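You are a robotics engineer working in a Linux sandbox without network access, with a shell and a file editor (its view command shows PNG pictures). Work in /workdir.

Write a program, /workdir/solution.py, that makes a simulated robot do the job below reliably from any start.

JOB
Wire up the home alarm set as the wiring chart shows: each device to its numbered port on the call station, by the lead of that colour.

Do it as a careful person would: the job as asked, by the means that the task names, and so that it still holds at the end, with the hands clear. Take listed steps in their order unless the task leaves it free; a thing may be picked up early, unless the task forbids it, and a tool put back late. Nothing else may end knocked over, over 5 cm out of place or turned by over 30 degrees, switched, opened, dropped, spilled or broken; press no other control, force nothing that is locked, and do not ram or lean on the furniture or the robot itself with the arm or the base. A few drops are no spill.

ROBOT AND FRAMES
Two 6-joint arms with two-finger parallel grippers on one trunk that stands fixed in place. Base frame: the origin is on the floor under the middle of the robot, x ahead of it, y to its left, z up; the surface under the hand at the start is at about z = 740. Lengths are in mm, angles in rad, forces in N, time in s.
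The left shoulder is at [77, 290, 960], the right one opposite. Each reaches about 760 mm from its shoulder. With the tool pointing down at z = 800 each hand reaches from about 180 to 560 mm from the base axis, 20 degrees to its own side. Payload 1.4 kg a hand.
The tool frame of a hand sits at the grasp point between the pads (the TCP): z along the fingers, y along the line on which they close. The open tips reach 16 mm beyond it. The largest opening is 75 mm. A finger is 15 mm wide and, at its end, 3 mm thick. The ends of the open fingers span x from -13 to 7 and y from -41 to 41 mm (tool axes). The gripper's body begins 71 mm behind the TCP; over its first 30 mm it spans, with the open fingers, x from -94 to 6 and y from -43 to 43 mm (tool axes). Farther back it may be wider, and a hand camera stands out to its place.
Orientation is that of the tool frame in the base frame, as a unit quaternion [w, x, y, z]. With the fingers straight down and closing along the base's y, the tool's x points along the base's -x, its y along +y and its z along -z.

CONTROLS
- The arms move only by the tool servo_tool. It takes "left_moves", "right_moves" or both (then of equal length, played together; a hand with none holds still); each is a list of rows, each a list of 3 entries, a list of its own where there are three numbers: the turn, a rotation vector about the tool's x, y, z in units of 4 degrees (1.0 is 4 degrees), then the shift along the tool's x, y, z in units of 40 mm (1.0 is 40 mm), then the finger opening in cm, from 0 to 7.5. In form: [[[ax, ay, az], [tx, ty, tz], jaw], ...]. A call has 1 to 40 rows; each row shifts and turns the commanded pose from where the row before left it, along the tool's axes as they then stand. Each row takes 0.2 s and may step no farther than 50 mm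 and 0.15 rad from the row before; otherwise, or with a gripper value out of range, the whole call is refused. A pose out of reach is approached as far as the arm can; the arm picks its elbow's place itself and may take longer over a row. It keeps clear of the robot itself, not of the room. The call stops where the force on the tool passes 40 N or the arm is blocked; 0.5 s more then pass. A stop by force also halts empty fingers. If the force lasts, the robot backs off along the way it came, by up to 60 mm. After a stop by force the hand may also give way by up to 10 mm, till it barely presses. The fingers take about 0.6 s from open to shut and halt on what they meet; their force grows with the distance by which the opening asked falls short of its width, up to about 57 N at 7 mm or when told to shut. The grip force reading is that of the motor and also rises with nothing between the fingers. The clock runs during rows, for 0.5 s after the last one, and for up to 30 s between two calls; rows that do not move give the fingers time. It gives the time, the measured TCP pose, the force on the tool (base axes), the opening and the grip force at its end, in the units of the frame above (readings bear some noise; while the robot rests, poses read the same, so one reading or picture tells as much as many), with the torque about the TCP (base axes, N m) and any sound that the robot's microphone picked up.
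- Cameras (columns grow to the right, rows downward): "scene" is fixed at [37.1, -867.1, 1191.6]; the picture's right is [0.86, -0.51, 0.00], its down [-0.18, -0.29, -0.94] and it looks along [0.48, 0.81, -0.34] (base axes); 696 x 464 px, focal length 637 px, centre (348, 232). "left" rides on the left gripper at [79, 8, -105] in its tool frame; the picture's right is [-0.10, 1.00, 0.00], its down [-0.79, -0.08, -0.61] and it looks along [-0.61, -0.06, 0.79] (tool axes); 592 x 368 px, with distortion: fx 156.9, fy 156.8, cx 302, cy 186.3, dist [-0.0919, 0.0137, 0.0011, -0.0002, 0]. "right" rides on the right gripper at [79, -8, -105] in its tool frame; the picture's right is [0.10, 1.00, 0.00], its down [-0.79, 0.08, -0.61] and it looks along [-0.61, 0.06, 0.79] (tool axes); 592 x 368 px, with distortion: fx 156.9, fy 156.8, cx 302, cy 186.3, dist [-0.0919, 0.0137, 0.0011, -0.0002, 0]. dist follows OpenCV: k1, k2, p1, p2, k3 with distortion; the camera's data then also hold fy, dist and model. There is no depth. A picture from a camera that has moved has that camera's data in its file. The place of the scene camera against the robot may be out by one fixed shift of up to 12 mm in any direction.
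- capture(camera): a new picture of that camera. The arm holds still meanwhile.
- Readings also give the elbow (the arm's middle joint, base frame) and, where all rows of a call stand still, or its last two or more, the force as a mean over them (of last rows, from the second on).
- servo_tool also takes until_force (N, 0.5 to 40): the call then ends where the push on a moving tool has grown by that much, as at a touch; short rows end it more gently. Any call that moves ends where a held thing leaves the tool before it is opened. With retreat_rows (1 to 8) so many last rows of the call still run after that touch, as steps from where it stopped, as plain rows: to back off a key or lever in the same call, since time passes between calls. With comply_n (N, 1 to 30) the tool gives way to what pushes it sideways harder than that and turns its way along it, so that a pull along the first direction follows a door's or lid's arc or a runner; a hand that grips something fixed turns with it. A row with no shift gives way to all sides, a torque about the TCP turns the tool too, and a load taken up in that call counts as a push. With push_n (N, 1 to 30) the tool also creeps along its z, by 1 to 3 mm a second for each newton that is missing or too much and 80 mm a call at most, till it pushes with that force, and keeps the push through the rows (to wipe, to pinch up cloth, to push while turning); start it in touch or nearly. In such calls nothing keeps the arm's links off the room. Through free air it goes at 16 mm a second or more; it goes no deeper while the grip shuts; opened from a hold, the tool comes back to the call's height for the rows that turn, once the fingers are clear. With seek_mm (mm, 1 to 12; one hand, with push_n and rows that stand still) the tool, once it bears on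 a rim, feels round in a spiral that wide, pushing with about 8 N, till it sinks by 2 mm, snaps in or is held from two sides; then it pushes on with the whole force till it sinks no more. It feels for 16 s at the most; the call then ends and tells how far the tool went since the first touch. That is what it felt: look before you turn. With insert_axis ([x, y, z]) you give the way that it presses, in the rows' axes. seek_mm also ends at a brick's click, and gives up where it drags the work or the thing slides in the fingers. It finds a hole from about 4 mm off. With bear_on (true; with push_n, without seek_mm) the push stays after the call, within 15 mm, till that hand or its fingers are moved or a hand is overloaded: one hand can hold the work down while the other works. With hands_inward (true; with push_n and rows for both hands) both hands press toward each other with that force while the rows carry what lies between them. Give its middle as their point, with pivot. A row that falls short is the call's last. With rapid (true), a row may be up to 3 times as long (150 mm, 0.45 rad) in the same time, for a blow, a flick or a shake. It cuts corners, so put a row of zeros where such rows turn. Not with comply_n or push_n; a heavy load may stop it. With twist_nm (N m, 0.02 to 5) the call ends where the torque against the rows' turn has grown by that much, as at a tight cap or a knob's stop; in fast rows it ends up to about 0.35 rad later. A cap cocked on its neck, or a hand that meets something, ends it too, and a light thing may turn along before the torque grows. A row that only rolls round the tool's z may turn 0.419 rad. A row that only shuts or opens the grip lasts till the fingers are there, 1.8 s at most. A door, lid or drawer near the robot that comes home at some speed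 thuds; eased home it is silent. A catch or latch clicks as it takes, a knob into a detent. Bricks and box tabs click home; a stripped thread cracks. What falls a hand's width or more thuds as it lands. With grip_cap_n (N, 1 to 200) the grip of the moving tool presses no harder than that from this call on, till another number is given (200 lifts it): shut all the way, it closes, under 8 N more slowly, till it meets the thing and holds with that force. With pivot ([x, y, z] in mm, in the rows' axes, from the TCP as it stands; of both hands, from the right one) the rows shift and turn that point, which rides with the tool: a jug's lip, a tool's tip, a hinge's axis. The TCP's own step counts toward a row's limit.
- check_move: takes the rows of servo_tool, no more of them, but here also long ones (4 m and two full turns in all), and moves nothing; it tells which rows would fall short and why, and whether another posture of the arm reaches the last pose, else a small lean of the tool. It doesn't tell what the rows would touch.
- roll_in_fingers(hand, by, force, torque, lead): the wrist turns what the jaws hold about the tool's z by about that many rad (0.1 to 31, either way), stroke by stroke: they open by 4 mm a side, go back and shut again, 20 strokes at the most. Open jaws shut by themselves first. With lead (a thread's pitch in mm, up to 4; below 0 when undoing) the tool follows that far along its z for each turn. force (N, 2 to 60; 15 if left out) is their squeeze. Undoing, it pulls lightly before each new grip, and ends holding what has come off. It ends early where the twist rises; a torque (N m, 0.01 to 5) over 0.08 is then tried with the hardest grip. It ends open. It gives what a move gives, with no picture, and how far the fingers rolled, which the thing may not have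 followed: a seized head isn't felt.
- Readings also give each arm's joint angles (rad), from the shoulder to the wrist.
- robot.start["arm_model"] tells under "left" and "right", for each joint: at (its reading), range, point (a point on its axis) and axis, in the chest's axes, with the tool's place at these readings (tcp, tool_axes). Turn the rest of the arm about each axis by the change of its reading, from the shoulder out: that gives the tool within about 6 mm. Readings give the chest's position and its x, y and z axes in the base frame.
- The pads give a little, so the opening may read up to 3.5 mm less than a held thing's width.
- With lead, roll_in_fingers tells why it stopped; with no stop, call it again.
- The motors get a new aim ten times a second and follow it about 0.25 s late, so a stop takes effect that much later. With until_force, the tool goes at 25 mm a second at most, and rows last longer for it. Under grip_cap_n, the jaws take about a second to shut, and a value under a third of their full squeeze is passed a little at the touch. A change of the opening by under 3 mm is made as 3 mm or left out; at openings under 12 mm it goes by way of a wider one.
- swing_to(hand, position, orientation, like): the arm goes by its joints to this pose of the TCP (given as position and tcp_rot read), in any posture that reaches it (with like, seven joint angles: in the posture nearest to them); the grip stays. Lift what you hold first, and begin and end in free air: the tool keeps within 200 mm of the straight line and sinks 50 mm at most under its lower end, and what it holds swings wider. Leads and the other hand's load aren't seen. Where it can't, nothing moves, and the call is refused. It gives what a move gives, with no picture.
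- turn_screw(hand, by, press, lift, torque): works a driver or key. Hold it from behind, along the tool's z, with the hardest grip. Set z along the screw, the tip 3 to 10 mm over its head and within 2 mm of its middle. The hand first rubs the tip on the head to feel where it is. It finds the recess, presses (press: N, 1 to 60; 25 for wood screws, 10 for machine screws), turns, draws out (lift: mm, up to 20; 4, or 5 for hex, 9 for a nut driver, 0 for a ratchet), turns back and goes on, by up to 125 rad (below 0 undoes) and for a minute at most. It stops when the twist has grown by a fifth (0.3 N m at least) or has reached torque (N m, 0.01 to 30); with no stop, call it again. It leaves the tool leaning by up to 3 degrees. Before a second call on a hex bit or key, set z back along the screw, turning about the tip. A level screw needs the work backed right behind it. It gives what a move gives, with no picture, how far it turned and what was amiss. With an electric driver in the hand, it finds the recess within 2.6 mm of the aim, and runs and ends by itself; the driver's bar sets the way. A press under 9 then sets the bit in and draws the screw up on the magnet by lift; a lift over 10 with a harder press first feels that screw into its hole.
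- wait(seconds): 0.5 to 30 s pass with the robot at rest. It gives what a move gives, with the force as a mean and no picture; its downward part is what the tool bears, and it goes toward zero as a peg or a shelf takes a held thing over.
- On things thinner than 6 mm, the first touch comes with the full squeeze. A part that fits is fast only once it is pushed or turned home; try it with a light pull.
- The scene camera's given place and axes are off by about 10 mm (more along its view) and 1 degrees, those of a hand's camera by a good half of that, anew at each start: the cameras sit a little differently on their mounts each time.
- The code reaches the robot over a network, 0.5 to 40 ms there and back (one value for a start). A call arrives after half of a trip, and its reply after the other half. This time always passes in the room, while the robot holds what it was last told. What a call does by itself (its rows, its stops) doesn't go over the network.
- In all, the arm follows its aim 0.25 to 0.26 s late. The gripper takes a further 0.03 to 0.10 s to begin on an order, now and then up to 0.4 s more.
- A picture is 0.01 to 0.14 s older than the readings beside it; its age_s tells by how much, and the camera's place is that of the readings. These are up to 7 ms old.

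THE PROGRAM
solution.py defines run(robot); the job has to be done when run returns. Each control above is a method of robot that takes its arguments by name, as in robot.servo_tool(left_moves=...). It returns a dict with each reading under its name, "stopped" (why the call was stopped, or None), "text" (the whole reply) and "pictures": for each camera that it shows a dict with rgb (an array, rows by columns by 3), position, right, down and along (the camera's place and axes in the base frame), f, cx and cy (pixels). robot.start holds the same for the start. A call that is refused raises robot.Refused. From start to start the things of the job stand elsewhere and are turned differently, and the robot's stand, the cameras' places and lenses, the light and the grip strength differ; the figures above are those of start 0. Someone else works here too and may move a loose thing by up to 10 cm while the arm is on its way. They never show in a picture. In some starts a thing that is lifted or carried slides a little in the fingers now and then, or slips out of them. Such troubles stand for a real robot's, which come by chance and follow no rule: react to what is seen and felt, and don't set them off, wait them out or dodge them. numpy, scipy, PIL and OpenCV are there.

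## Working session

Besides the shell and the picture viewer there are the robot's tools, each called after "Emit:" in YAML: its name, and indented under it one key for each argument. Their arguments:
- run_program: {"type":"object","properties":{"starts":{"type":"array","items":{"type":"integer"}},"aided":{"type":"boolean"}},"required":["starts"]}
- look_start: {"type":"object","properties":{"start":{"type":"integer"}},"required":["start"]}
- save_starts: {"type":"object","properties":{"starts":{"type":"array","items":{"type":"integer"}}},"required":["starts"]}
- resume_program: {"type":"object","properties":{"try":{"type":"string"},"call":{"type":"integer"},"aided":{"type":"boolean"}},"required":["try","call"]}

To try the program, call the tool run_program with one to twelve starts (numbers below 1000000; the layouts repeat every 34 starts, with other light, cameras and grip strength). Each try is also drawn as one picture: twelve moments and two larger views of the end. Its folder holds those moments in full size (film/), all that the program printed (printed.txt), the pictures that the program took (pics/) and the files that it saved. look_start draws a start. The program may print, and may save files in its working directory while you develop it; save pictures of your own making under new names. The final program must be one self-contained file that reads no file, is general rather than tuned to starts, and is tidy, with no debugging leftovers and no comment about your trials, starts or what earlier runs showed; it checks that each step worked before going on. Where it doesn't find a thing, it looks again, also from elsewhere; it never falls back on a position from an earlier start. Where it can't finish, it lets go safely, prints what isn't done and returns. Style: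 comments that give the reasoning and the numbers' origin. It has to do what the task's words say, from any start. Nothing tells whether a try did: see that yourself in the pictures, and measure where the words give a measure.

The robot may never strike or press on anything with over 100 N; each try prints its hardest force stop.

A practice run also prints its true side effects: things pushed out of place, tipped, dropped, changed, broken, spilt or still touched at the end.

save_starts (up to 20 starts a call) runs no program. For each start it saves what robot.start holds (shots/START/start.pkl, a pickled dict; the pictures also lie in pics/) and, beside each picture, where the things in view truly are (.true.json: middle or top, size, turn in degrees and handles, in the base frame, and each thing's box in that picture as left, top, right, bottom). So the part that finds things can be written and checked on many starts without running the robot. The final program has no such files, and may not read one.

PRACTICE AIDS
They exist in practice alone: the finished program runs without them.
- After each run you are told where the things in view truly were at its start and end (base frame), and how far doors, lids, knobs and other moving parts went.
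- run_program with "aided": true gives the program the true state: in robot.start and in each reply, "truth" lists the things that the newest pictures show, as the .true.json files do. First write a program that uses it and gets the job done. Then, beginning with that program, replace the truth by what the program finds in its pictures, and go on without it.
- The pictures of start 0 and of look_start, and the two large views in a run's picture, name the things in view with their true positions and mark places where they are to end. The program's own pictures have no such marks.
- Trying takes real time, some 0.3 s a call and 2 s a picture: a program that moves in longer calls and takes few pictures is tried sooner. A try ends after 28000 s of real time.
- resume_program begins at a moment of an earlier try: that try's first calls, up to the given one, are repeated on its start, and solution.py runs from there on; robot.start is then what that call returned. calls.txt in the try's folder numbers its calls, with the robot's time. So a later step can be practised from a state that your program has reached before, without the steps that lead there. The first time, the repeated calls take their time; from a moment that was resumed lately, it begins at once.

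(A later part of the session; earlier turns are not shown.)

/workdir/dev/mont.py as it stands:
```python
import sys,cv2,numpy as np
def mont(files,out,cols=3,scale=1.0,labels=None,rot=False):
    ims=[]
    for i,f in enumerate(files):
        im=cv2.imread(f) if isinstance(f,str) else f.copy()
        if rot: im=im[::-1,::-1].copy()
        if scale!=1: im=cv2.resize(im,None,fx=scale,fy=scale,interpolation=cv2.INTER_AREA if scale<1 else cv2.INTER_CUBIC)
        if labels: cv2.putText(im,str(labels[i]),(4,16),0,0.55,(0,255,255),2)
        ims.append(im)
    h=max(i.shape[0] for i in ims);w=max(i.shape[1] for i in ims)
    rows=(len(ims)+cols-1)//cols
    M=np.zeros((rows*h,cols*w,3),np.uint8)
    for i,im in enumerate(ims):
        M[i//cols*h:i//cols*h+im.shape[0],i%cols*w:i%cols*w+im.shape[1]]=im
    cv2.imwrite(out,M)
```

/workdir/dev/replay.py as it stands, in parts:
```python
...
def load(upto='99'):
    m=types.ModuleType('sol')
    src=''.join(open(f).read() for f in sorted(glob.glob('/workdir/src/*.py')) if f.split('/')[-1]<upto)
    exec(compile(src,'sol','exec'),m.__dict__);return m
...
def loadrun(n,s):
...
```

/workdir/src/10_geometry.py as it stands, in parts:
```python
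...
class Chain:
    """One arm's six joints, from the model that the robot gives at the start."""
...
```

```bash
cd /workdir && cat src/30_hand.py src/40_leads.py
```

```text
# ------------------------------------------------------------------ one arm

class Trouble(Exception):
    """A step did not work; the message says how."""


class Hand:
    """An arm with its gripper and camera. Poses in and out are true ones, in the board's frame.

    The readings are off by degrees, so a Kalman filter learns from every picture of the
    board: the board's place, each joint's offset, the sag of the three joints that carry
    the weight, the camera's seat on the gripper, and a play that changes as joints move."""
    BOARD, OFFSET, SAG, SEAT, PLAY = slice(0, 4), slice(4, 10), slice(10, 13), slice(13, 19), slice(19, 25)
    PLAY_SPREAD = np.radians([0.15, 0.12, 0.12, 0.25, 0.25, 0.2])
    # How far (rad) each joint comes to rest behind its command; refined as the arm moves.
    FRICTION = np.array([0.006, 0.018, 0.017, 0.019, 0.017, 0.015])

    def __init__(self, robot, side):
        self.robot, self.side = robot, side
        self.sign = 1 if side == "left" else -1
        self.chain = Chain(robot.start, side)
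        self.jaw = 75.0
        self.read(robot.start)
        self.command = self.q
        self.friction = np.array([-self.FRICTION, self.FRICTION])
        picture = robot.start["pictures"][side]
        position, tool = self.chain.forward(self.q)[:2]
        axes = Rotation.from_matrix(np.array([picture[k] for k in ("right", "down", "along")]).T).as_matrix()
        self.seat = (picture["position"] - position) @ tool, tool.T @ axes
        # Until it is seen, the board is taken to be half a metre ahead, on the 740 mm table.
        self.state = np.r_[510.0, 0.0, 740.0, np.zeros(22)]
        self.spread = np.diag(np.r_[100, 150, 4, 0.2, np.radians([1, 0.8, 0.8, 2.5, 2.5, 2.5, 0.25, 0.25, 0.3]),
                                    [6.0] * 3, np.radians([0.6] * 3), self.PLAY_SPREAD] ** 2)
        self.q_seen = self.q

    # ---- where the hand is

    def read(self, reply):
        """Take a call's readings. The pose reads finer than the joints do, so solve for them."""
        w, x, y, z = reply[self.side + "_tcp_rot"]
        pose = np.array(reply[self.side + "_position"]), Rotation.from_quat([x, y, z, w]).as_matrix()
        self.q = self.chain.inverse(pose, np.array(reply[self.side + "_joint angles"])[Chain.JOINTS])[0]
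        self.width = reply[self.side + "_grip_width"]
        self.force = np.array(reply[self.side + "_force"])
        self.reply = reply

    def levers(self, q):
        """The hand's weight's lever about the three pitch joints, in dm from a middling posture."""
        position, tool, axes, points = self.chain.forward(q)
        weight = position + tool @ [-44, 0, -110]
        return -np.cross(axes[1:4], weight - points[1:4])[:, 2] / 100 - [3.5, 2.5, 0.5]

    def joint_error(self, levers, state):
        return state[self.OFFSET] + state[self.PLAY] + np.r_[0, state[self.SAG] * levers, 0, 0]

    def tool_at(self, q, state=None, levers=None):
        state = self.state if state is None else state
        levers = self.levers(q) if levers is None else levers
        position, tool = self.chain.forward(q + self.joint_error(levers, state))[:2]
        board = rot(UP * state[3])
        return (position - state[:3]) @ board, board.T @ tool

    def camera_on(self, pose, state=None):
        seat = (self.state if state is None else state)[self.SEAT]
        return pose[0] + pose[1] @ (self.seat[0] + seat[:3]), pose[1] @ rot(seat[3:]) @ self.seat[1]

    @property
    def pose(self):
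        return self.tool_at(self.q)

    def joints_for(self, pose, near):
        """The readings at which the tool truly has this pose, and whether it can."""
        board = rot(UP * self.state[3])
        error = self.joint_error(self.levers(near), self.state)
        q, reached = self.chain.inverse((board @ pose[0] + self.state[:3], board @ pose[1]), near + error)
        return q - self.joint_error(self.levers(q - error), self.state), reached

    # ---- learning from pictures

    def learn(self, view, marks, tips=(), noise=0.25):
        """The filter's state and spread after seeing [(point, pixel)] of board marks and of
        fingertips (tool frame). Iterated, with ever less weight on what does not fit."""
        levers = self.levers(self.q)
        seen = np.array([pixel for _, pixel in [*marks, *tips]]).ravel()

        def expected(state):
            position, tool = pose = self.tool_at(self.q, state, levers)
            points = [p for p, _ in marks] + [position + tool @ p for p, _ in tips]
            return view.project(np.array(points), self.camera_on(pose, state)).ravel()

        state, steps = self.state, np.sqrt(np.diag(self.spread)) * 1e-3
        for slack in (np.inf, np.inf, 4.0, 2.0, 2.0):
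            now = expected(state)
            jacobian = np.array([expected(state + step) - now for step in np.diag(steps)]).T / steps
            miss = np.linalg.norm((seen - now).reshape(-1, 2), axis=1).repeat(2)
            variance = np.diag(noise ** 2 + (miss / slack) ** 2 + (miss / slack) ** 4 / noise ** 2)
            gain = np.linalg.solve(jacobian @ self.spread @ jacobian.T + variance, jacobian @ self.spread).T
            state = self.state + gain @ (seen - now + jacobian @ (state - self.state))
        fitting = np.sum(np.linalg.norm((seen - expected(state)).reshape(-1, 2), axis=1) < 3 * noise)
        spread = self.spread - gain @ jacobian @ self.spread
        return state, (spread + spread.T) / 2, fitting

    def look(self, search=False):
        """Take a picture and learn from the board in it. view.marks is empty if it wasn't seen."""
        picture = self.robot.capture(camera=self.side)["pictures"][self.side]
        # The farther a joint has moved, the less is left of the play it had.
        kept = np.ones(len(self.state))
        kept[self.PLAY] = 0.9 * np.exp(-np.abs(self.q - self.q_seen) / 0.3)
        self.state, self.spread, self.q_seen = self.state * kept, self.spread * np.outer(kept, kept), self.q
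        self.spread[self.PLAY, self.PLAY] += np.diag(self.PLAY_SPREAD ** 2 * (1 - kept[self.PLAY] ** 2))
        view = View(picture, self.camera_on(self.pose))
        if search:
            names = search_board(view)
            if len(names) >= 5:
                self.lock_on(view, self.learn(view, names, noise=0.7)[0], (10, 5, 3), 8)
        elif not self.lock_on(view, self.state, (10, 5, 3), 3):
            self.lock_on(view, self.state, (28, 10, 5, 3), 5)
        view.pose = self.camera_on(self.pose)
        return view

    def lock_on(self, view, state, radii, least):
        """Match the marks within ever smaller radii, and keep what they teach if they agree."""
        for radius in radii:
            view.pose = self.camera_on(self.tool_at(self.q, state), state)
            marks = match_marks(view, radius)
            if len(marks) < 3:
                break
            state, spread, fitting = self.learn(view, marks)
            if radius < 10 and fitting >= max(least, 0.75 * len(marks)):
                self.state, self.spread, view.marks = state, spread, marks
                break
        return bool(view.marks)

    def learn_seat(self, view):
        """Fix the camera's seat from the two fingertips; tells whether both were seen."""
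        position, tool = self.pose
        # The corners of the 3 mm thick tips that are nearest to the camera.
        corners = [np.array([7.0, side * (self.width / 2 + 1.5), 16.0]) for side in (-1, 1)]
        tips = [(corner, find_tip(view, view.project(position + tool @ corner), 18)) for corner in corners]
        if any(pixel is None for _, pixel in tips):
            return False
        state, spread, fitting = self.learn(view, [], tips, noise=0.4)
        if fitting == 2:
            self.state, self.spread = state, spread
        return fitting == 2

    # ---- moving

    def send(self, commands, jaw=None, **options):
        """Play joint commands as rows, in as many calls as it takes."""
        self.jaw = self.jaw if jaw is None else jaw
        rows, last = [], self.chain.forward(self.command)[:2]
        for q in commands:
            for pose in between(last, self.chain.forward(q)[:2], 48.0, 0.145):
                turn, shift = rot_vector(last[1].T @ pose[1]), (pose[0] - last[0]) @ last[1]
                rows.append([(np.degrees(turn) / 4).tolist(), (shift / 40).tolist(), self.jaw / 10])
                last = pose
        for first in range(0, len(rows), 40):
            self.read(self.robot.servo_tool(**{self.side + "_moves": rows[first:first + 40]}, **options))
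            if self.reply["stopped"]:
                self.command = self.q  # a stop takes the command back to about where the tool is
                return False
        self.command = commands[-1]
        return True

    def follow(self, path, jaw=None, **options):
        """Move the joints along a path of readings. Each joint's command leads it by the
        friction, in the direction it is to go, so that it doesn't stop short."""
        lead, last, commands = self.command - self.q, self.q, []
        low, high = np.minimum(self.friction[0], lead), np.maximum(self.friction[1], lead)
        for q in path:
            lead = np.clip(lead + 12 * (q - last), low, high)
            gone = np.abs(q - self.q) > 0.03
            low, high = np.where(gone, self.friction[0], low), np.where(gone, self.friction[1], high)
            commands.append(np.clip(q + lead, self.chain.low, self.chain.high))
            last = q
        return self.send(commands + commands[-1:], jaw, **options)

    def move(self, *poses, jaw=None, step=25.0, free=True):
        """Go through poses by straight lines. `free`: it ends touching nothing."""
        path, last = [self.q], self.pose
        for target in poses:
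            for pose in between(last, target, step):
                q, reached = self.joints_for(pose, path[-1])
                path.append(q)
            if not reached:
                raise Trouble(f"the {self.side} hand cannot reach {np.round(target[0])}")
            last = target
        if not self.follow(path[1:], jaw):
            raise Trouble(f"the {self.side} hand was {self.reply['stopped']}")
        if free:
            final, lag = path[-1] - path[max(0, len(path) - 3)], self.command - self.q
            for row, way in ((0, -1), (1, 1)):
                slid = (way * final > 0.02) & (way * lag > 0)
                self.friction[row] += 0.15 * slid * (np.clip(lag, -0.03, 0.03) - self.friction[row])

    def grip(self, jaw):
        self.send([self.command] * 4, jaw)

    def relax(self):
        """Set the command to where the tool is, so that it presses on nothing."""
        position, tool = self.chain.forward(self.q)[:2]
        x, y, z, w = Rotation.from_matrix(tool).as_quat()
        self.command = self.q
        self.read(self.robot.swing_to(hand=self.side, position=position.tolist(), orientation=[w, x, y, z]))


# ------------------------------------------------------------------ the leads

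# Hue (degrees), tolerance and saturation of each lead, with the table taken as grey.
# Yellow's tolerance is narrow because wood lies at hues up to 35.
COLOURS = {"red": (2, 13, 0.66), "yellow": (46, 11, 0.68), "green": (130, 40, 0.52), "blue": (225, 25, 0.6)}

# A plug along its axis, from the middle of its round body: the cord's sleeve behind, the pin ahead.
BODY_RADIUS, BODY_HALF, SLEEVE, PIN = 6.0, 14.0, 10.0, 14.0


class Plug:
    def __init__(self, middle, heading, pitch=0.0):
        self.middle, self.heading, self.pitch = np.array(middle, float), wrap(heading), pitch

    @property
    def axis(self):
        return np.cos(np.radians(self.pitch)) * ahead(self.heading) + np.sin(np.radians(self.pitch)) * UP

    def at(self, along):
        return self.middle + along * self.axis


def tint(view, colour):
    """Per pixel: how much of a lead's colour it has (in proportion to the share that the lead
    covers), and how pure that is (1 on the lead, whatever the shade)."""
    if colour not in view.tints:
        x, y = np.mgrid[-200:-10:8.0, -300:300:8.0]
        points = np.stack([x, y + np.clip(view.pose[0][1], -250, 150), 0 * x], -1)
        table = view.sample(view.rgb, points)[view.shows(view.project(points))]
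        if len(table) < 50:
            table = view.rgb[:len(view.rgb) // 2].reshape(-1, 3)
        white = np.median(table[table.min(1) >= np.percentile(table.min(1), 40)], 0)
        image = cv2.GaussianBlur(view.rgb / white, (0, 0), 0.5)
        hue, saturation, value = cv2.split(cv2.cvtColor(image, cv2.COLOR_RGB2HSV))
        wanted, tolerance, full = COLOURS[colour]
        amount = saturation * value * np.clip(2.5 - 2.5 * np.abs(wrap(hue - wanted)) / tolerance, 0, 1)
        view.tints[colour] = amount, np.clip(amount / np.maximum(value, 0.3) / full, 0, 1)
    return view.tints[colour]


def table_grid(step, z):
    x, y = np.mgrid[-260:340:step, -700:640:step]
    return np.stack([x, y, np.full_like(x, z)], -1)


def likeness(view, colour, middles, axes):
    """How well plugs with these middles and axes (n by 3) explain the picture, up to 1: a body
    of the lead's colour, bare beside and before it, and the thinner sleeve behind it."""
    across = np.cross(axes, middles - view.pose[0])
    across /= np.linalg.norm(across, axis=1)[:, None]

    def purity(along, aside):
        along, aside = (np.ravel(a)[:, None] for a in np.meshgrid(along, aside))
        points = middles[:, None] + along * axes[:, None] + aside * across[:, None]
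        return view.sample(tint(view, colour)[1], points)

    body = np.sort(purity([-11, -4, 4, 11], [-3.5, 3.5]), 1)[:, :6].mean(1)
    left, right = purity([-10, 0, 10], [11]).mean(1), purity([-10, 0, 10], [-11]).mean(1)
    # Seen at a slant, the body's ends cover more of the line that it lies on.
    sight = middles - view.pose[0]
    sight /= np.linalg.norm(sight, axis=1)[:, None]
    cosine = np.abs(np.sum(sight * axes, 1))
    cover = (BODY_RADIUS * cosine / np.sqrt(1.001 - cosine ** 2))[:, None] * axes
    middles = middles + cover
    before = purity([19, 23], [-2, 2]).mean(1)
    middles = middles - 2 * cover
    sleeve, bare = purity([-19, -23], [0]).mean(1), purity([-21], [-7, 7]).mean(1)
    return (body - 0.6 * np.minimum(left, right) - 0.25 * np.maximum(left, right)
            - 0.4 * before - 0.3 * bare - 0.5 * np.maximum(0, 0.8 - sleeve))


def find_plugs(view, colour, near=None):
    """Plugs of a colour that lie on the table, the likeliest first; with `near`, only
    those within 25 mm of that point."""
    grid = table_grid(2.5, BODY_RADIUS)
    usable = np.linalg.norm(grid - view.pose[0], axis=2) < 2.6 * view.pose[0][2] + 60
    usable &= (grid[..., 0] < -8) | (np.abs(grid[..., 1]) > 270)  # not on the board
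    if near is not None:
        usable &= np.linalg.norm(grid - near, axis=2) < 25
    thick = cv2.erode(view.sample(tint(view, colour)[1], grid), np.ones((3, 3)))
    spots = grid[usable & (thick > 0.5)]
    spots = spots[::1 + len(spots) // 2000]
    if not len(spots):
        return []
    headings = np.arange(0, 360, 12.0)
    scores = np.array([likeness(view, colour, spots, np.tile(ahead(h), (len(spots), 1))) for h in headings])
    plugs = []
    while scores.max() > 0.3 and len(plugs) < 4:
        turn, spot = np.unravel_index(scores.argmax(), scores.shape)
        plug = fit_plug([view], colour, Plug(spots[spot], headings[turn]), np.diag([4, 4, 0, 10, 0]))
        plug.score = likeness(view, colour, plug.middle[None], plug.axis[None])[0]
        offset = spots - plug.middle
        scores[:, (np.abs(offset @ plug.axis) < 26) & (np.abs(np.cross(offset, plug.axis)[:, 2]) < 9)] = 0
        scores[:, np.linalg.norm(spots - spots[spot], axis=1) < 6] = 0
        if plug.score > 0.4:
            plugs.append(plug)
    return sorted(plugs, key=lambda plug: -plug.score)


def outline_distance(view, plug, pixels, back, front):
    """How far pixels lie outside the outline of a cone on the plug's axis, whose ends
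    are given as (place along the axis, radius)."""
    across = ahead(plug.heading + 90)
    angles = np.linspace(0, 2 * np.pi, 20, endpoint=False)[:, None]
    ring = 1.01 * (np.cos(angles) * across + np.sin(angles) * np.cross(plug.axis, across))
    corners = view.project(np.vstack([plug.at(along) + radius * ring for along, radius in (back, front)]))
    corners = corners[cv2.convexHull(corners.astype(np.float32), returnPoints=False).ravel()]
    edges = np.roll(corners, -1, 0) - corners
    normals = edges[:, ::-1] * [1, -1] / (np.linalg.norm(edges, axis=1)[:, None] + 1e-9)
    return (pixels @ normals.T - np.sum(corners * normals, 1)).max(1)


def fit_plug(views, colour, guess, doubts):
    """Shift and turn a plug till its outline fits the pictures. Each row of `doubts` is a way in
    which the guess may be off, by about that much: x, y, z, heading and pitch."""
    doubts = np.array([row for row in doubts if np.any(row)], float)
    body = (-BODY_HALF, BODY_RADIUS), (BODY_HALF, BODY_RADIUS)
    back = (-BODY_HALF, BODY_RADIUS), (0.05 - BODY_HALF, BODY_RADIUS)
    sleeve = (-BODY_HALF - SLEEVE, 3.4), (-BODY_HALF, 3.8)
    cord = (-BODY_HALF - SLEEVE - 12, 4.0), (-BODY_HALF - SLEEVE, 2.5)

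    def changed(amounts):
        change = amounts @ doubts
        return Plug(guess.middle + change[:3], guess.heading + change[3], guess.pitch + change[4])

    def misfit(amounts):
        plug, parts = changed(amounts), [amounts]
        for view, pixels, seen in patches:
            on_body, on_back, on_sleeve = (ndtr(-outline_distance(view, plug, pixels, *part))
                                           for part in (body, back, sleeve))
            covered = np.maximum(on_body, on_sleeve)
            # The light may change evenly across the plug, and its back and sleeve have their own shades.
            facing = plug.axis @ (plug.middle - view.pose[0]) > 0
            shades = np.c_[covered[:, None] * np.c_[np.ones(len(pixels)), (pixels - pixels.mean(0)) / 10],
                           facing * on_back * (1 - on_sleeve), on_sleeve]
            shades, usual = np.vstack([shades, 0.5 * np.eye(5)]), np.r_[seen, 0.5, 0, 0, -0.15, 0]
            parts.append((shades @ np.linalg.lstsq(shades, usual, rcond=None)[0] - usual) / 0.2)
        return np.concatenate(parts)

    amounts = np.zeros(len(doubts))
    for _ in range(2):
        plug, patches = changed(amounts), []
        for view in views:
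            middle = np.rint(view.project(plug.middle)).astype(int)
            pixels = np.mgrid[-45:46, -45:46].reshape(2, -1).T + middle
            pixels = pixels[view.shows(pixels, 0)]
            distance = outline_distance(view, plug, pixels, *body)
            keep = (distance < 4) & (outline_distance(view, plug, pixels, *cord) > 1)
            pixels, distance = pixels[keep], distance[keep]
            seen = tint(view, colour)[0][pixels[:, 1], pixels[:, 0]]
            if np.sum(distance < 0) > 10:
                patches.append((view, pixels, seen / max(np.percentile(seen[distance < 0], 70), 0.05)))
        amounts = least_squares(misfit, amounts, loss="soft_l1", x_scale=0.3, max_nfev=15, ftol=1e-3).x
    return changed(amounts)
```

```bash
cd /workdir && cat build.py dev/harness.py exp/common.py exp/e4.py exp/e5.py dev/replay.py dev/m.py
```

```text
import sys,glob
mode=sys.argv[1] if len(sys.argv)>1 else 'dev'
files=sorted(glob.glob('/workdir/src/*.py'))
src=''.join(open(f).read() for f in files)
if mode=='final':
    src=''.join(l for l in src.splitlines(True) if not l.lstrip().startswith('dbg(') and not l.rstrip().endswith('# DEV'))
else:
    for f in sys.argv[2:]: src+='\n\n'+open(f).read()
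    src+=open('/workdir/dev/harness.py').read()
compile(src,'solution.py','exec')
open('/workdir/solution.py','w').write(src)
print(len(src.splitlines()),'lines')


# ------------------------------------------------------------------ DEV harness
import pickle, time, traceback
np.set_printoptions(suppress=True, linewidth=200, precision=1)
LOG = []
DBG = open('dbg.txt', 'w')
def dbg(*a):
    print(f"[{len(LOG)}]", *[round(float(x), 2) if isinstance(x, (float, np.floating)) else x for x in a], file=DBG, flush=True)

class Proxy:
    def __init__(s, robot):
        s.robot, s.start, s.Refused = robot, robot.start, robot.Refused
    def __getattr__(s, name):
        def call(**kw):
            e = dict(name=name, kw=kw); LOG.append(e)
            try:
                r = getattr(s.robot, name)(**kw)
            except s.Refused as x:
                e['refused'] = str(x); raise
            e['r'] = {k: v for k, v in r.items() if k != 'pictures'}
            e['r']['pictures'] = {c: {k: v for k, v in p.items() if k != 'rgb'} for c, p in (r.get('pictures') or {}).items()}
            if r.get('stopped') or 'heard' in r.get('text', '') or 'click' in r.get('text', '') or 'thud' in r.get('text', ''):
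                dbg('  !', name, r.get('stopped'), '|', ' '.join(l for l in r['text'].split('\n') if not l.startswith(('left', 'right', 'chest', 'time', 'stopped'))))
            return r
        return call

_run = run
def run(robot):
    t = time.process_time()
    try:
        _run(Proxy(robot))
    except Exception:
        dbg(traceback.format_exc()); print('CRASH', traceback.format_exc().splitlines()[-1])
    finally:
        dbg('cpu', round(time.process_time() - t))
        pickle.dump(dict(start=robot.start, log=LOG, extra=globals().get('EXTRA')), open('log.pkl', 'wb'))
def P(x,y,z,h,t): return np.array([x,y,z],float),tool_axes(h,t)
def calibrate(hand):
    s=hand.sign
    hand.move(P(-140,s*70,125,0,40),jaw=40)
    v=hand.look(True);dbg('search',len(v.marks),hand.state[:3])
    for p in (P(-130,s*190,110,-s*25,35),P(-100,s*50,90,s*15,45),P(-110,s*150,150,0,10),P(-170,s*100,90,-s*10,5)):
        hand.move(p);a=hand.pose;v=hand.look()
    a=hand.pose;dbg('seat',hand.learn_seat(v),hand.pose[0]-a[0],hand.state[13:16])
def perr(hand,p): return hand.pose[0]-p[0],np.degrees(rot_vector(hand.pose[1]@p[1].T))
def short(hand): return ' '.join(l for l in hand.reply['text'].split('\n') if not l.startswith(('left','right','chest','time')))
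K=np.array([80,80,80,10,10,10.])
def one(hand,colour,plug,v,socket,T):
    def grasp(plug,z):
        p=plug.at(-13);p[2]=z;return p,tool_axes(plug.heading,T)
    hand.move(grasp(plug,55),jaw=30);w=hand.look()
    plug=fit_plug([v,w],colour,plug,np.diag([4,4,0,10,0]));dbg(plug.middle,plug.heading,len(w.marks),*perr(hand,grasp(plug,55)))
    hand.move(grasp(plug,28),step=10);hand.look()
    hand.move(grasp(plug,16),step=4,free=False);dbg('down',*perr(hand,grasp(plug,16)),hand.force)
    p,Rt=hand.pose;hand.move((p+[0,0,0.8],Rt),free=False);dbg('eased',hand.pose[0]-p,hand.force)
    hand.grip(0);w=hand.look();dbg('width',hand.width,hand.pose[0]-p,hand.force)
    p,Rt=hand.pose;mid=(plug.middle-p)@Rt;ax=plug.axis@Rt;mid[1]=ax[1]=0;ax/=np.linalg.norm(ax)
    dbg('rel',mid@tool_axes(0,T).T,np.degrees(ax@tool_axes(0,T).T))
    hand.move(grasp(plug,75),step=15)
    Rt=tool_axes(0,np.degrees(np.arctan2(ax[2],-ax[0])))
    def at(gap,y,up=0): return np.array([-28-gap,y,SOCKET_Z+up])-Rt@mid,Rt
    def tip(): return hand.pose[0]+hand.pose[1]@(mid+28*ax)-[0,y,SOCKET_Z]
    y=SOCKETS[socket]
    hand.move(at(35,y,35),at(20,y));w=hand.look();dbg('tip',tip(),*perr(hand,at(20,y)),len(w.marks))
    for gap in (10,3):
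        hand.move(at(gap,y),step=4);w=hand.look();dbg('tip',tip(),*perr(hand,at(gap,y)),len(w.marks))
    hand.move(at(-6,y),step=3,free=False);dbg('tip',tip(),hand.force,*perr(hand,at(-6,y)))
    def loaded(d,f):
        q=hand.joints_for(at(-d,y),hand.q)[0];p,R,A,Pt=hand.chain.forward(q);c=p+R@mid
        return q,q+np.cross(A,c-Pt)@(rot(UP*hand.state[3])@[f,0,0])/1000/K
    def rep(*a): dbg(*a,'mid',hand.pose[0]+hand.pose[1]@mid-[-28,y,SOCKET_Z],hand.reply['left_force'],hand.reply.get('left_mean force'),perr(hand,at(0,y))[1],hand.width,short(hand),[l for l in hand.reply['text'].split('\n') if 'went' in l])
    def tr():
        c=hand.robot.capture(camera='left');dbg([(t['centre'],t['tilt']) for t in c['truth'] if t['name']=='red plug'])
    rep();tr()
    for d,f in ((6,4),(6,7),(8,10),(9,13)):
        q,qc=loaded(d,f);hand.send([(hand.command+qc)/2,qc,qc,qc]);rep(d,f);tr()
    for f0,f1 in ((13,22),(22,30)):
        L=[loaded(9+(f-13)*0.2,f)[1] for f in np.linspace(f0,f1,5)[1:]]
        hand.send(L+L[-1:]*8,push_n=f1,bear_on=True,insert_axis=(np.array([1,0,0.])@hand.chain.forward(L[-1])[1]).tolist());rep(f1);tr()
    hand.relax();rep('relaxed');tr()
    p,R=hand.pose
    for f in (-3,-6,-9):
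        q,qc=loaded(6,f);hand.send([(hand.command+qc)/2,qc,qc,qc]);rep(6,f);tr()
    return
    hand.send([(hand.command+q)/2,q,q]);w=hand.look();dbg('tip',tip(),len(w.marks),hand.force)
    hand.grip(28);w=hand.look();dbg('open',tip())
    p,Rt=hand.pose
    hand.move((p+[-15,0,40],Rt),step=10)
    hand.move(P(10,y,130,0,0),jaw=75);hand.look()
def run(robot):
    L,R=Hand(robot,'left'),Hand(robot,'right')
    R.move(P(-210,-380,230,0,10))
    calibrate(L);hand=L
    for socket in ('smoke',):
        hand.move(P(-110,260,110,-10,5),jaw=75);v=hand.look()
        plugs=find_plugs(v,'red');dbg([(p.middle,round(p.heading),round(p.score,2)) for p in plugs])
        plug=min(plugs[:2],key=lambda p:p.middle[1]) if socket=='smoke' else plugs[0]
        one(hand,'red',plug,v,socket,42)
    robot.capture(camera='scene')
def run(robot):
    L,R=Hand(robot,'left'),Hand(robot,'right')
    R.move(P(-210,-380,230,0,10))
    for hand in (L,R):
        s=hand.sign;o=[]
        hand.move(P(-140,s*70,125,0,40),jaw=40,step=40)
        v=hand.look(True);o.append(len(v.marks))
        if not v.marks: print('NOT FOUND');continue
        for k,p in enumerate((P(-100,s*50,95,s*15,45),P(-130,s*190,110,-s*25,35),P(-170,s*100,90,-s*10,5),P(-110,s*280,130,0,0),P(-60,s*430,170,-s*30,10),P(10,s*380,170,0,15))):
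            try: hand.move(p,step=40,jaw=40 if k<3 else 75)
            except Trouble as e: print(e);continue
            v=hand.look();o.append(len(v.marks))
            if k==2:o.append(hand.learn_seat(v))
        print(*o,hand.state[:3],np.degrees(hand.state[3]).round(1))
        hand.move(P(-210,s*380-hand.state[1],230,0,10),step=45)
import sys,glob,pickle,types,time
import numpy as np
np.set_printoptions(suppress=True,linewidth=200,precision=2)
def load(upto='99'):
    m=types.ModuleType('sol')
    src=''.join(open(f).read() for f in sorted(glob.glob('/workdir/src/*.py')) if f.split('/')[-1]<upto)
    exec(compile(src,'sol','exec'),m.__dict__);return m
class Fake:
    def __init__(s,start): s.start=start
    def capture(s,camera): return dict(pictures={camera:s.pic})
import cv2
def loadrun(n,s):
    sys.path.insert(0,'/workdir/dev')
    from m import picfiles
    run='/workdir/runs/%03d_start%d'%(n,s);D=pickle.load(open(run+'/log.pkl','rb'));P=picfiles(run)
    num=0;last=D['start']
    for e in D['log']:
        num+=1;e['num']=num
        if e['name']=='capture': e['file']=P.get(num);e['last']=last;e['cam']=e['kw']['camera']
        elif 'r' in e and 'left_position' in e['r']: last=e['r']
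    return D
def pic(e):
    p=dict(e['r']['pictures'][e['cam']]);p['rgb']=cv2.imread(e['file'])[...,::-1].copy();return p
def looks(S,D,side,seat=2):
    rb=Fake(D['start']);H=S.Hand(rb,side);found=False;k=0
    for e in D['log']:
        if e['name']=='capture' and e['cam']==side:
            H.read(e['last']);rb.pic=pic(e);H.before=H.pose;v=H.look(not found);found|=bool(v.marks);v.e=e
            if k==seat+1: H.seat_ok=H.learn_seat(v)
            k+=1
            yield H,v
import sys,glob,os;sys.path.insert(0,'/workdir/dev')
from mont import *
def picfiles(run):
    calls=[int(l.split()[0]) for l in open(run+'/calls.txt') if l.split()[-1]=='capture']
    fs=[f for f in sorted(glob.glob(run+'/pics/*.png'),key=lambda f:int(os.path.basename(f).split('_')[0])) if not os.path.basename(f).startswith('000')]
    return dict(zip(calls[len(calls)-len(fs):],fs))
if __name__=='__main__':
    # m.py run cols crop(c/f) calls...
    run='/workdir/runs/%03d_start%s'%(int(sys.argv[1].split(':')[0]),sys.argv[1].split(':')[1]);cols=int(sys.argv[2]);crop=sys.argv[3];P=picfiles(run)
    cs=[]
    for a in sys.argv[4:]:
        if '-' in a: lo,hi=map(int,a.split('-'));cs+=[c for c in P if lo<=c<=hi]
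        else: cs.append(int(a))
    ims=[]
    for c in cs:
        f=P[c];im=cv2.imread(f)
        if 'scene' not in f:
            im=im[::-1,::-1]
            if crop=='c': im=cv2.resize(im[120:250,200:380],None,fx=2.5,fy=2.5,interpolation=cv2.INTER_CUBIC)
        if crop=='h': im=cv2.resize(im,None,fx=0.66,fy=0.66,interpolation=cv2.INTER_AREA)
        ims.append(np.ascontiguousarray(im))
    mont(ims,'/workdir/view/m.png',cols,1.0,cs)
```

View /workdir/start0/pics/000_scene.png

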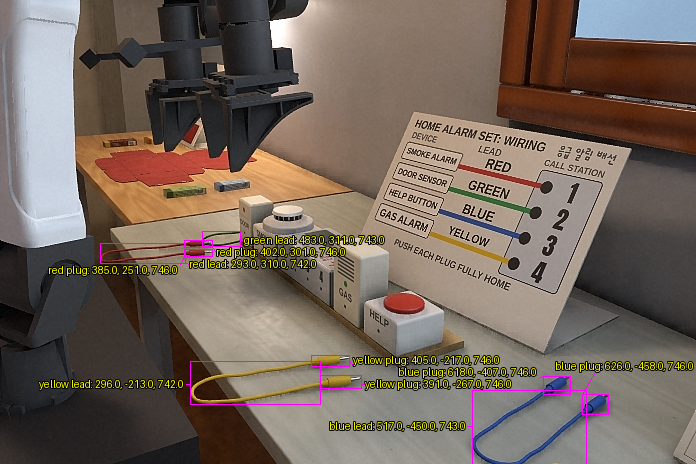

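```bash
cd /workdir && cat dev/laydraw.py dev/top.py dev/t_plug.py; ls view; python - <<'E'
import pickle
A=pickle.load(open('dev/ALL.pkl','rb'))
b,t=A[0]
print(b)
for x in t: print(x)
E
```

```text
import sys,glob,json,os;sys.path.insert(0,'dev')
from replay import *
from mont import mont
ims=[];labs=[];ALL={}
for i in range(34):
    T={}
    for j in (i,i+34):
        for c in ['scene','left','right']:
            f=f'shots/{j}/pics/000_{c}.true.json'
            if os.path.exists(f):
                for t in json.load(open(f))['things']: T[(t['name'],tuple(t['centre']))]=t
    for n in (12,13):
        f='runs/%03d_start%d/log.pkl'%(n,i)
        if os.path.exists(f):
            for e in pickle.load(open(f,'rb'))['log']:
                for t in (e.get('r') or {}).get('truth') or []: T[(t['name'],tuple(t['centre']))]=t
    B=None
    for (n,c),t in T.items():
        if n=='medicine cup':B=np.array(c[:2])+[105,540]
        if n=='chestnut bar' and B is None:B=np.array(c[:2])-[20,680]
    if B is None: print(i,'no board');B=np.array([475,0])
    ALL[i]=(B,T)
    k=0.24;im=np.full((150,310,3),235,np.uint8)
    def px(p): return (int(145-k*(p[1]-B[1])),int(85-k*(p[0]-B[0])))
    cv2.rectangle(im,px(B+[0,270]),px(B+[115,-270]),(60,110,150),-1);cv2.line(im,px(B+[-225,700]),px(B+[-225,-700]),(0,0,0))
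    for (n,c),t in T.items():
        col={'red':(0,0,255),'gre':(0,160,0),'blu':(255,0,0),'yel':(0,190,220)}.get(n[:3])
        if n.endswith('plug'):
            a=np.radians(t['yaw']+90);d=np.array([np.cos(a),np.sin(a)]);c=np.array(c[:2]);cv2.line(im,px(c+26*d),px(c-26*d),col,3)
        elif n.endswith('lead'): cv2.polylines(im,[np.array([px(p) for p in t['corners']])],True,col,1)
        elif n=='wiring chart':
            a=np.radians(t['yaw']);d=np.array([np.cos(a),np.sin(a)]);c=np.array(c[:2])-[95,0];cv2.line(im,px(c+210*d),px(c-210*d),(90,90,90),2)
        elif n in('medicine cup','mist baffle','air filter'): cv2.circle(im,px(c),6,(120,120,120),1)
    cv2.putText(im,f'{i} {B[0]:.0f},{B[1]:.0f}',(100,145),0,0.45,(0,0,0),1);ims.append(im[:,:300]);im[:,0]=0
mont(ims,'view/m.png',5);pickle.dump(ALL,open('dev/ALL.pkl','wb'))
import sys;sys.path.insert(0,'dev')
from replay import *
from mont import mont
S=load();ims=[]
for n,s in ((12,10),(13,18),(12,9)):
    D=loadrun(n,s)
    V=[v for H,v in looks(S,D,'right',3)]
    x,y=np.mgrid[400:-260:-1.5,-100:-760:-1.5];g=np.stack([x,y,0*x],-1)
    im=np.uint8(np.clip(V[-1].sample(V[-1].rgb,g),0,255))[...,::-1].copy()
    for k in range(-200,400,100): cv2.line(im,(0,int((400-k)/1.5)),(440,int((400-k)/1.5)),(0,0,0));cv2.putText(im,str(k),(0,int((400-k)/1.5)),0,.4,(0,0,255))
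    for k in range(-700,-100,100): cv2.line(im,(int((-100-k)/1.5),0),(int((-100-k)/1.5),440),(0,0,0));cv2.putText(im,str(k),(int((-100-k)/1.5),12),0,.4,(0,0,255))
    ims.append(im)
mont(ims,'view/m.png',3)
import sys;sys.path.insert(0,'dev')
from replay import *
S=load()
for n in (0,6,13):
    D=pickle.load(open(f'runs/006_start{n}/log.pkl','rb'));rb=Fake(D['start'])
    for h in('left','right'):
        H=S.Hand(rb,h);found=False;col='red' if h=='left' else 'yellow';O=[];t=time.time()
        for e in D['log']:
            if e['kind']!='pic' or e['h']!=h:continue
            H.read(e['r']);rb.pic=e['pic'];v=H.look(not found);found|=bool(v.marks)
            if len(v.marks)<8:continue
            O+=[(v,p) for p in S.find_plugs(v,col)]
        B=S.rot(S.UP*H.state[3]);print(n,h,time.time()-t)
        T={tuple(t['centre']):t for e in D['log'] if e['kind']=='pic' for t in e['truth'] if t['name']==col+' plug'}
        used=set()
        for c,t in T.items():
            cb=(np.array(c)-H.state[:3])@B;cb[2]=6
            L=[(v,p) for v,p in O if np.linalg.norm(p.middle-cb)<25];used|={id(p) for v,p in L}
            if not L: print('   none');continue
            A=np.array([np.r_[p.middle[:2],p.heading,p.score] for v,p in L]);f=S.fit_plug([v for v,p in L],col,L[0][1],np.diag([4,4,4,10,0]))
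            print('  ',len(L),'true',cb[:2],t['yaw']+90,'mean',A.mean(0),'sd',A.std(0),'min',A[:,3].min().round(2),'joint',f.middle,round(f.heading,1))
        print('   other',[(p.middle.round(),round(p.score,2)) for v,p in O if id(p) not in used])
m.png
m0.png
m1.png
[475.   0.]
('green lead', (483.0, 311.0, 743.0))
('green plug', (567.0, 359.0, 746.0))
('red lead', (293.0, 310.0, 742.0))
('red plug', (402.0, 301.0, 746.0))
('red plug', (385.0, 251.0, 746.0))
('yellow lead', (296.0, -213.0, 742.0))
('yellow plug', (405.0, -217.0, 746.0))
('yellow plug', (391.0, -267.0, 746.0))
('blue lead', (517.0, -450.0, 743.0))
('blue plug', (618.0, -407.0, 746.0))
('blue plug', (626.0, -458.0, 746.0))
('wiring chart', (732.0, -122.0, 873.0))
('medicine cup', (370.0, -540.0, 760.0))
('mist baffle', (475.0, -530.0, 754.0))
('air filter', (395.0, -640.0, 754.0))
('green plug', (595.0, 315.0, 746.0))
('chestnut bar', (495.0, 680.0, 748.0))
```

```bash
cd /workdir && python dev/laydraw.py && cat dev/mont.py
```

```text
import sys,cv2,numpy as np
def mont(files,out,cols=3,scale=1.0,labels=None,rot=False):
    ims=[]
    for i,f in enumerate(files):
        im=cv2.imread(f) if isinstance(f,str) else f.copy()
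        if rot: im=im[::-1,::-1].copy()
        if scale!=1: im=cv2.resize(im,None,fx=scale,fy=scale,interpolation=cv2.INTER_AREA if scale<1 else cv2.INTER_CUBIC)
        if labels: cv2.putText(im,str(labels[i]),(4,16),0,0.55,(0,255,255),2)
        ims.append(im)
    h=max(i.shape[0] for i in ims);w=max(i.shape[1] for i in ims)
    rows=(len(ims)+cols-1)//cols
    M=np.zeros((rows*h,cols*w,3),np.uint8)
    for i,im in enumerate(ims):
        M[i//cols*h:i//cols*h+im.shape[0],i%cols*w:i%cols*w+im.shape[1]]=im
    cv2.imwrite(out,M)
```

View /workdir/view/m.png

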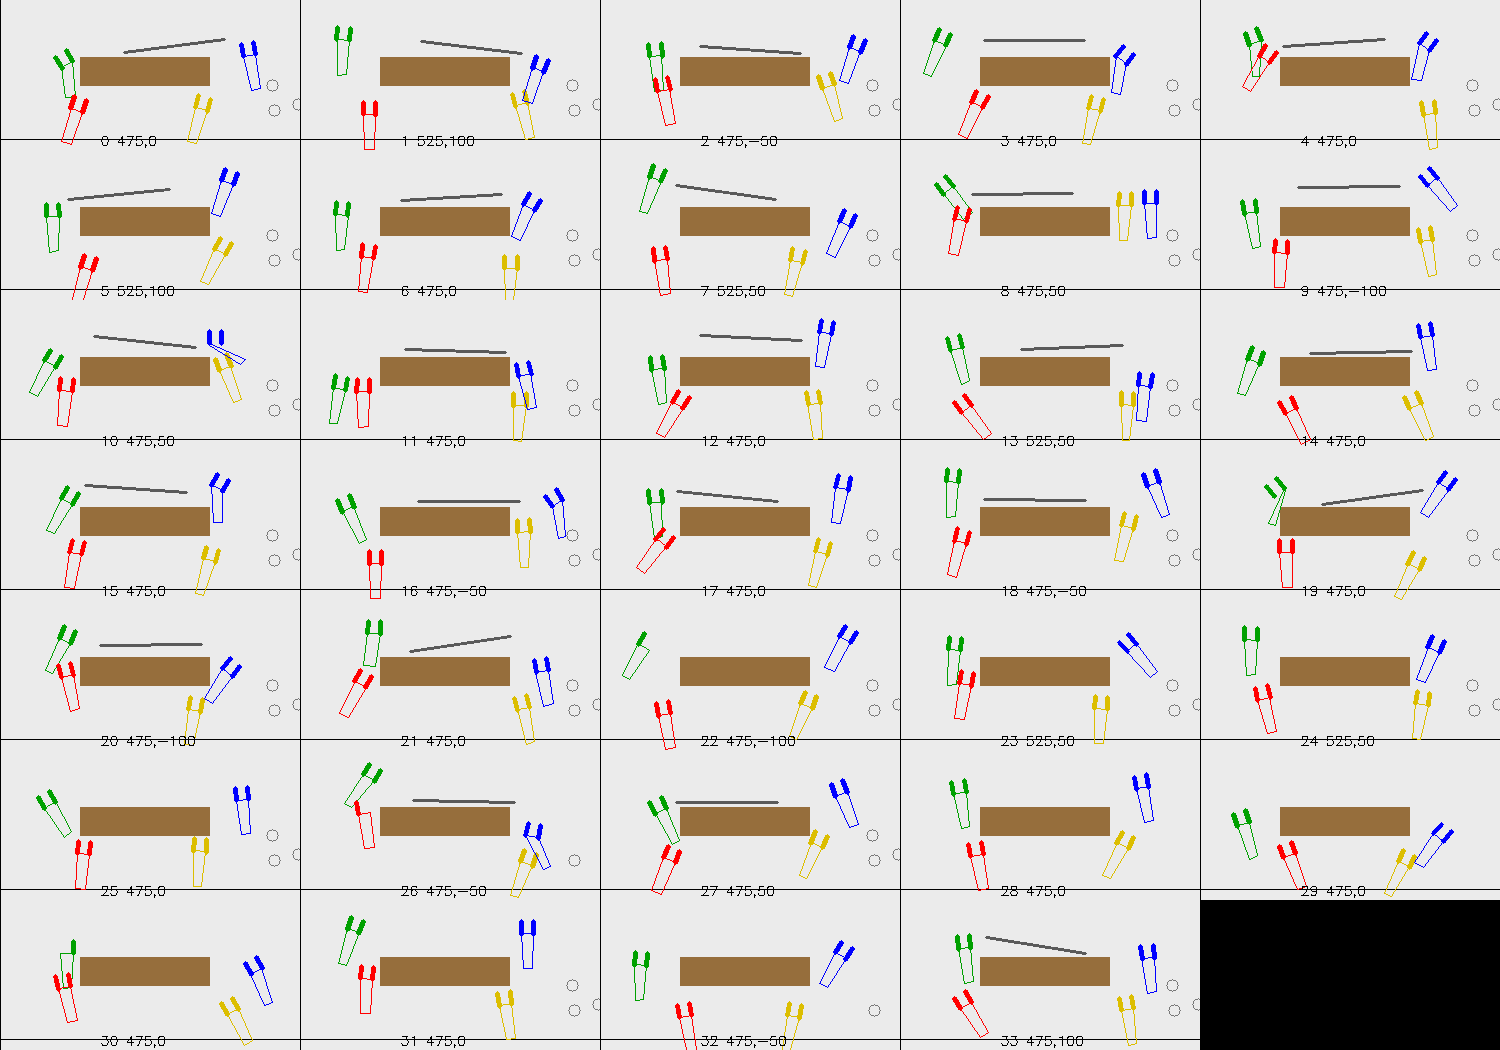

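```bash
cd /workdir && ls runs/013_start2 runs/013_start2/film; cat runs/013_start2/printed.txt | head -20; tail -3 runs/013_start2/calls.txt; python - <<'E'
import sys;sys.path.insert(0,'dev')
from replay import *
S=load();D=loadrun(13,2)
c=S.Chain(D['start'],'left');print(c.low,c.high,c.at);print(c.axes,c.points,c.tcp)
e=[e for e in D['log'] if e['name']=='capture'][-1]
print(e['r'].keys());print([t for t in e['r']['truth'] if 'plug' in t['name']][:1],[t for t in e['r']['truth'] if 'lead' in t['name']][:1]);print([t['name'] for t in e['r']['truth']])
e=[e for e in D['log'] if e['name']=='servo_tool'][-1]
print(e['r'].keys())
E
python dev/m.py 13:2 3 h 1-100
```

```text
runs/013_start2:
calls.txt
dbg.txt
film
film.png
log.pkl
pics
printed.txt
solution.py

runs/013_start2/film:
00_0s.png
01_5s.png
02_5s.png
03_12s.png
04_18s.png
05_18s.png
06_25s.png
07_25s.png
08_32s.png
09_38s.png
10_38s.png
11_38s.png
18 16 8 8 True 16 0 13 [467.5 -51.9 738.1] -0.3
16 17 9 7 True 14 0 12 [464.3 -42.  739.9] 0.4
29 35.7 s servo_tool
30 35.7 s capture
31 37.7 s servo_tool
[-2.58 -1.54  0.03 -1.54  0.03 -2.06] [3.02 2.06 3.05 1.54 3.11 2.06] [-0.48  0.1   1.7   1.36  1.58 -0.47]
[[ 0.    0.   -1.  ]
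 [-0.46  0.89  0.  ]
 [-0.46  0.89  0.  ]
 [-0.46  0.89  0.  ]
 [ 0.89  0.46 -0.02]
 [ 0.02 -0.    1.  ]] [[  60.   300.1  919.1]
 [  77.7  309.4  960. ]
 [ 101.   321.5 1222.7]
 [ 324.3  438.7 1225.9]
 [ 358.2  456.5 1151.2]
 [ 322.5  438.2 1116.6]] [275.9 438.  986.5]
dict_keys(['stopped', 'text', 'taken', 'truth', 'pictures'])
[{'name': 'green plug', 'centre': [618.0, 349.0, 746.0], 'size': [12.0, 12.0, 52.0], 'yaw': -86.0, 'tilt': 90, 'foot_top_z': [740.0, 752.0]}] [{'name': 'green lead', 'centre': [514.0, 317.0, 743.0], 'corners': [[594.0, 348.0, 746.0], [447.0, 326.0, 742.0], [454.0, 291.0, 742.0], [597.0, 296.0, 746.0]], 'top_z': 746.0}]
['green lead', 'green plug', 'green plug', 'red lead', 'red plug', 'red plug', 'yellow lead', 'yellow plug', 'yellow plug', 'blue lead', 'blue plug', 'blue plug', 'mist baffle', 'medicine cup', 'air filter', 'chestnut bar']
dict_keys(['stopped', 'text', 'time', 'left_position', 'left_tcp_rot', 'left_force', 'left_ft_torque', 'left_grip_width', 'left_finger_force', 'left_joint angles', 'left_elbow', 'right_position', 'right_tcp_rot', 'right_force', 'right_ft_torque', 'right_grip_width', 'right_finger_force', 'right_joint angles', 'right_elbow', "right joints allow a turn about the tool's z of", 'chest position', 'chest axes', 'truth', 'pictures'])
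```

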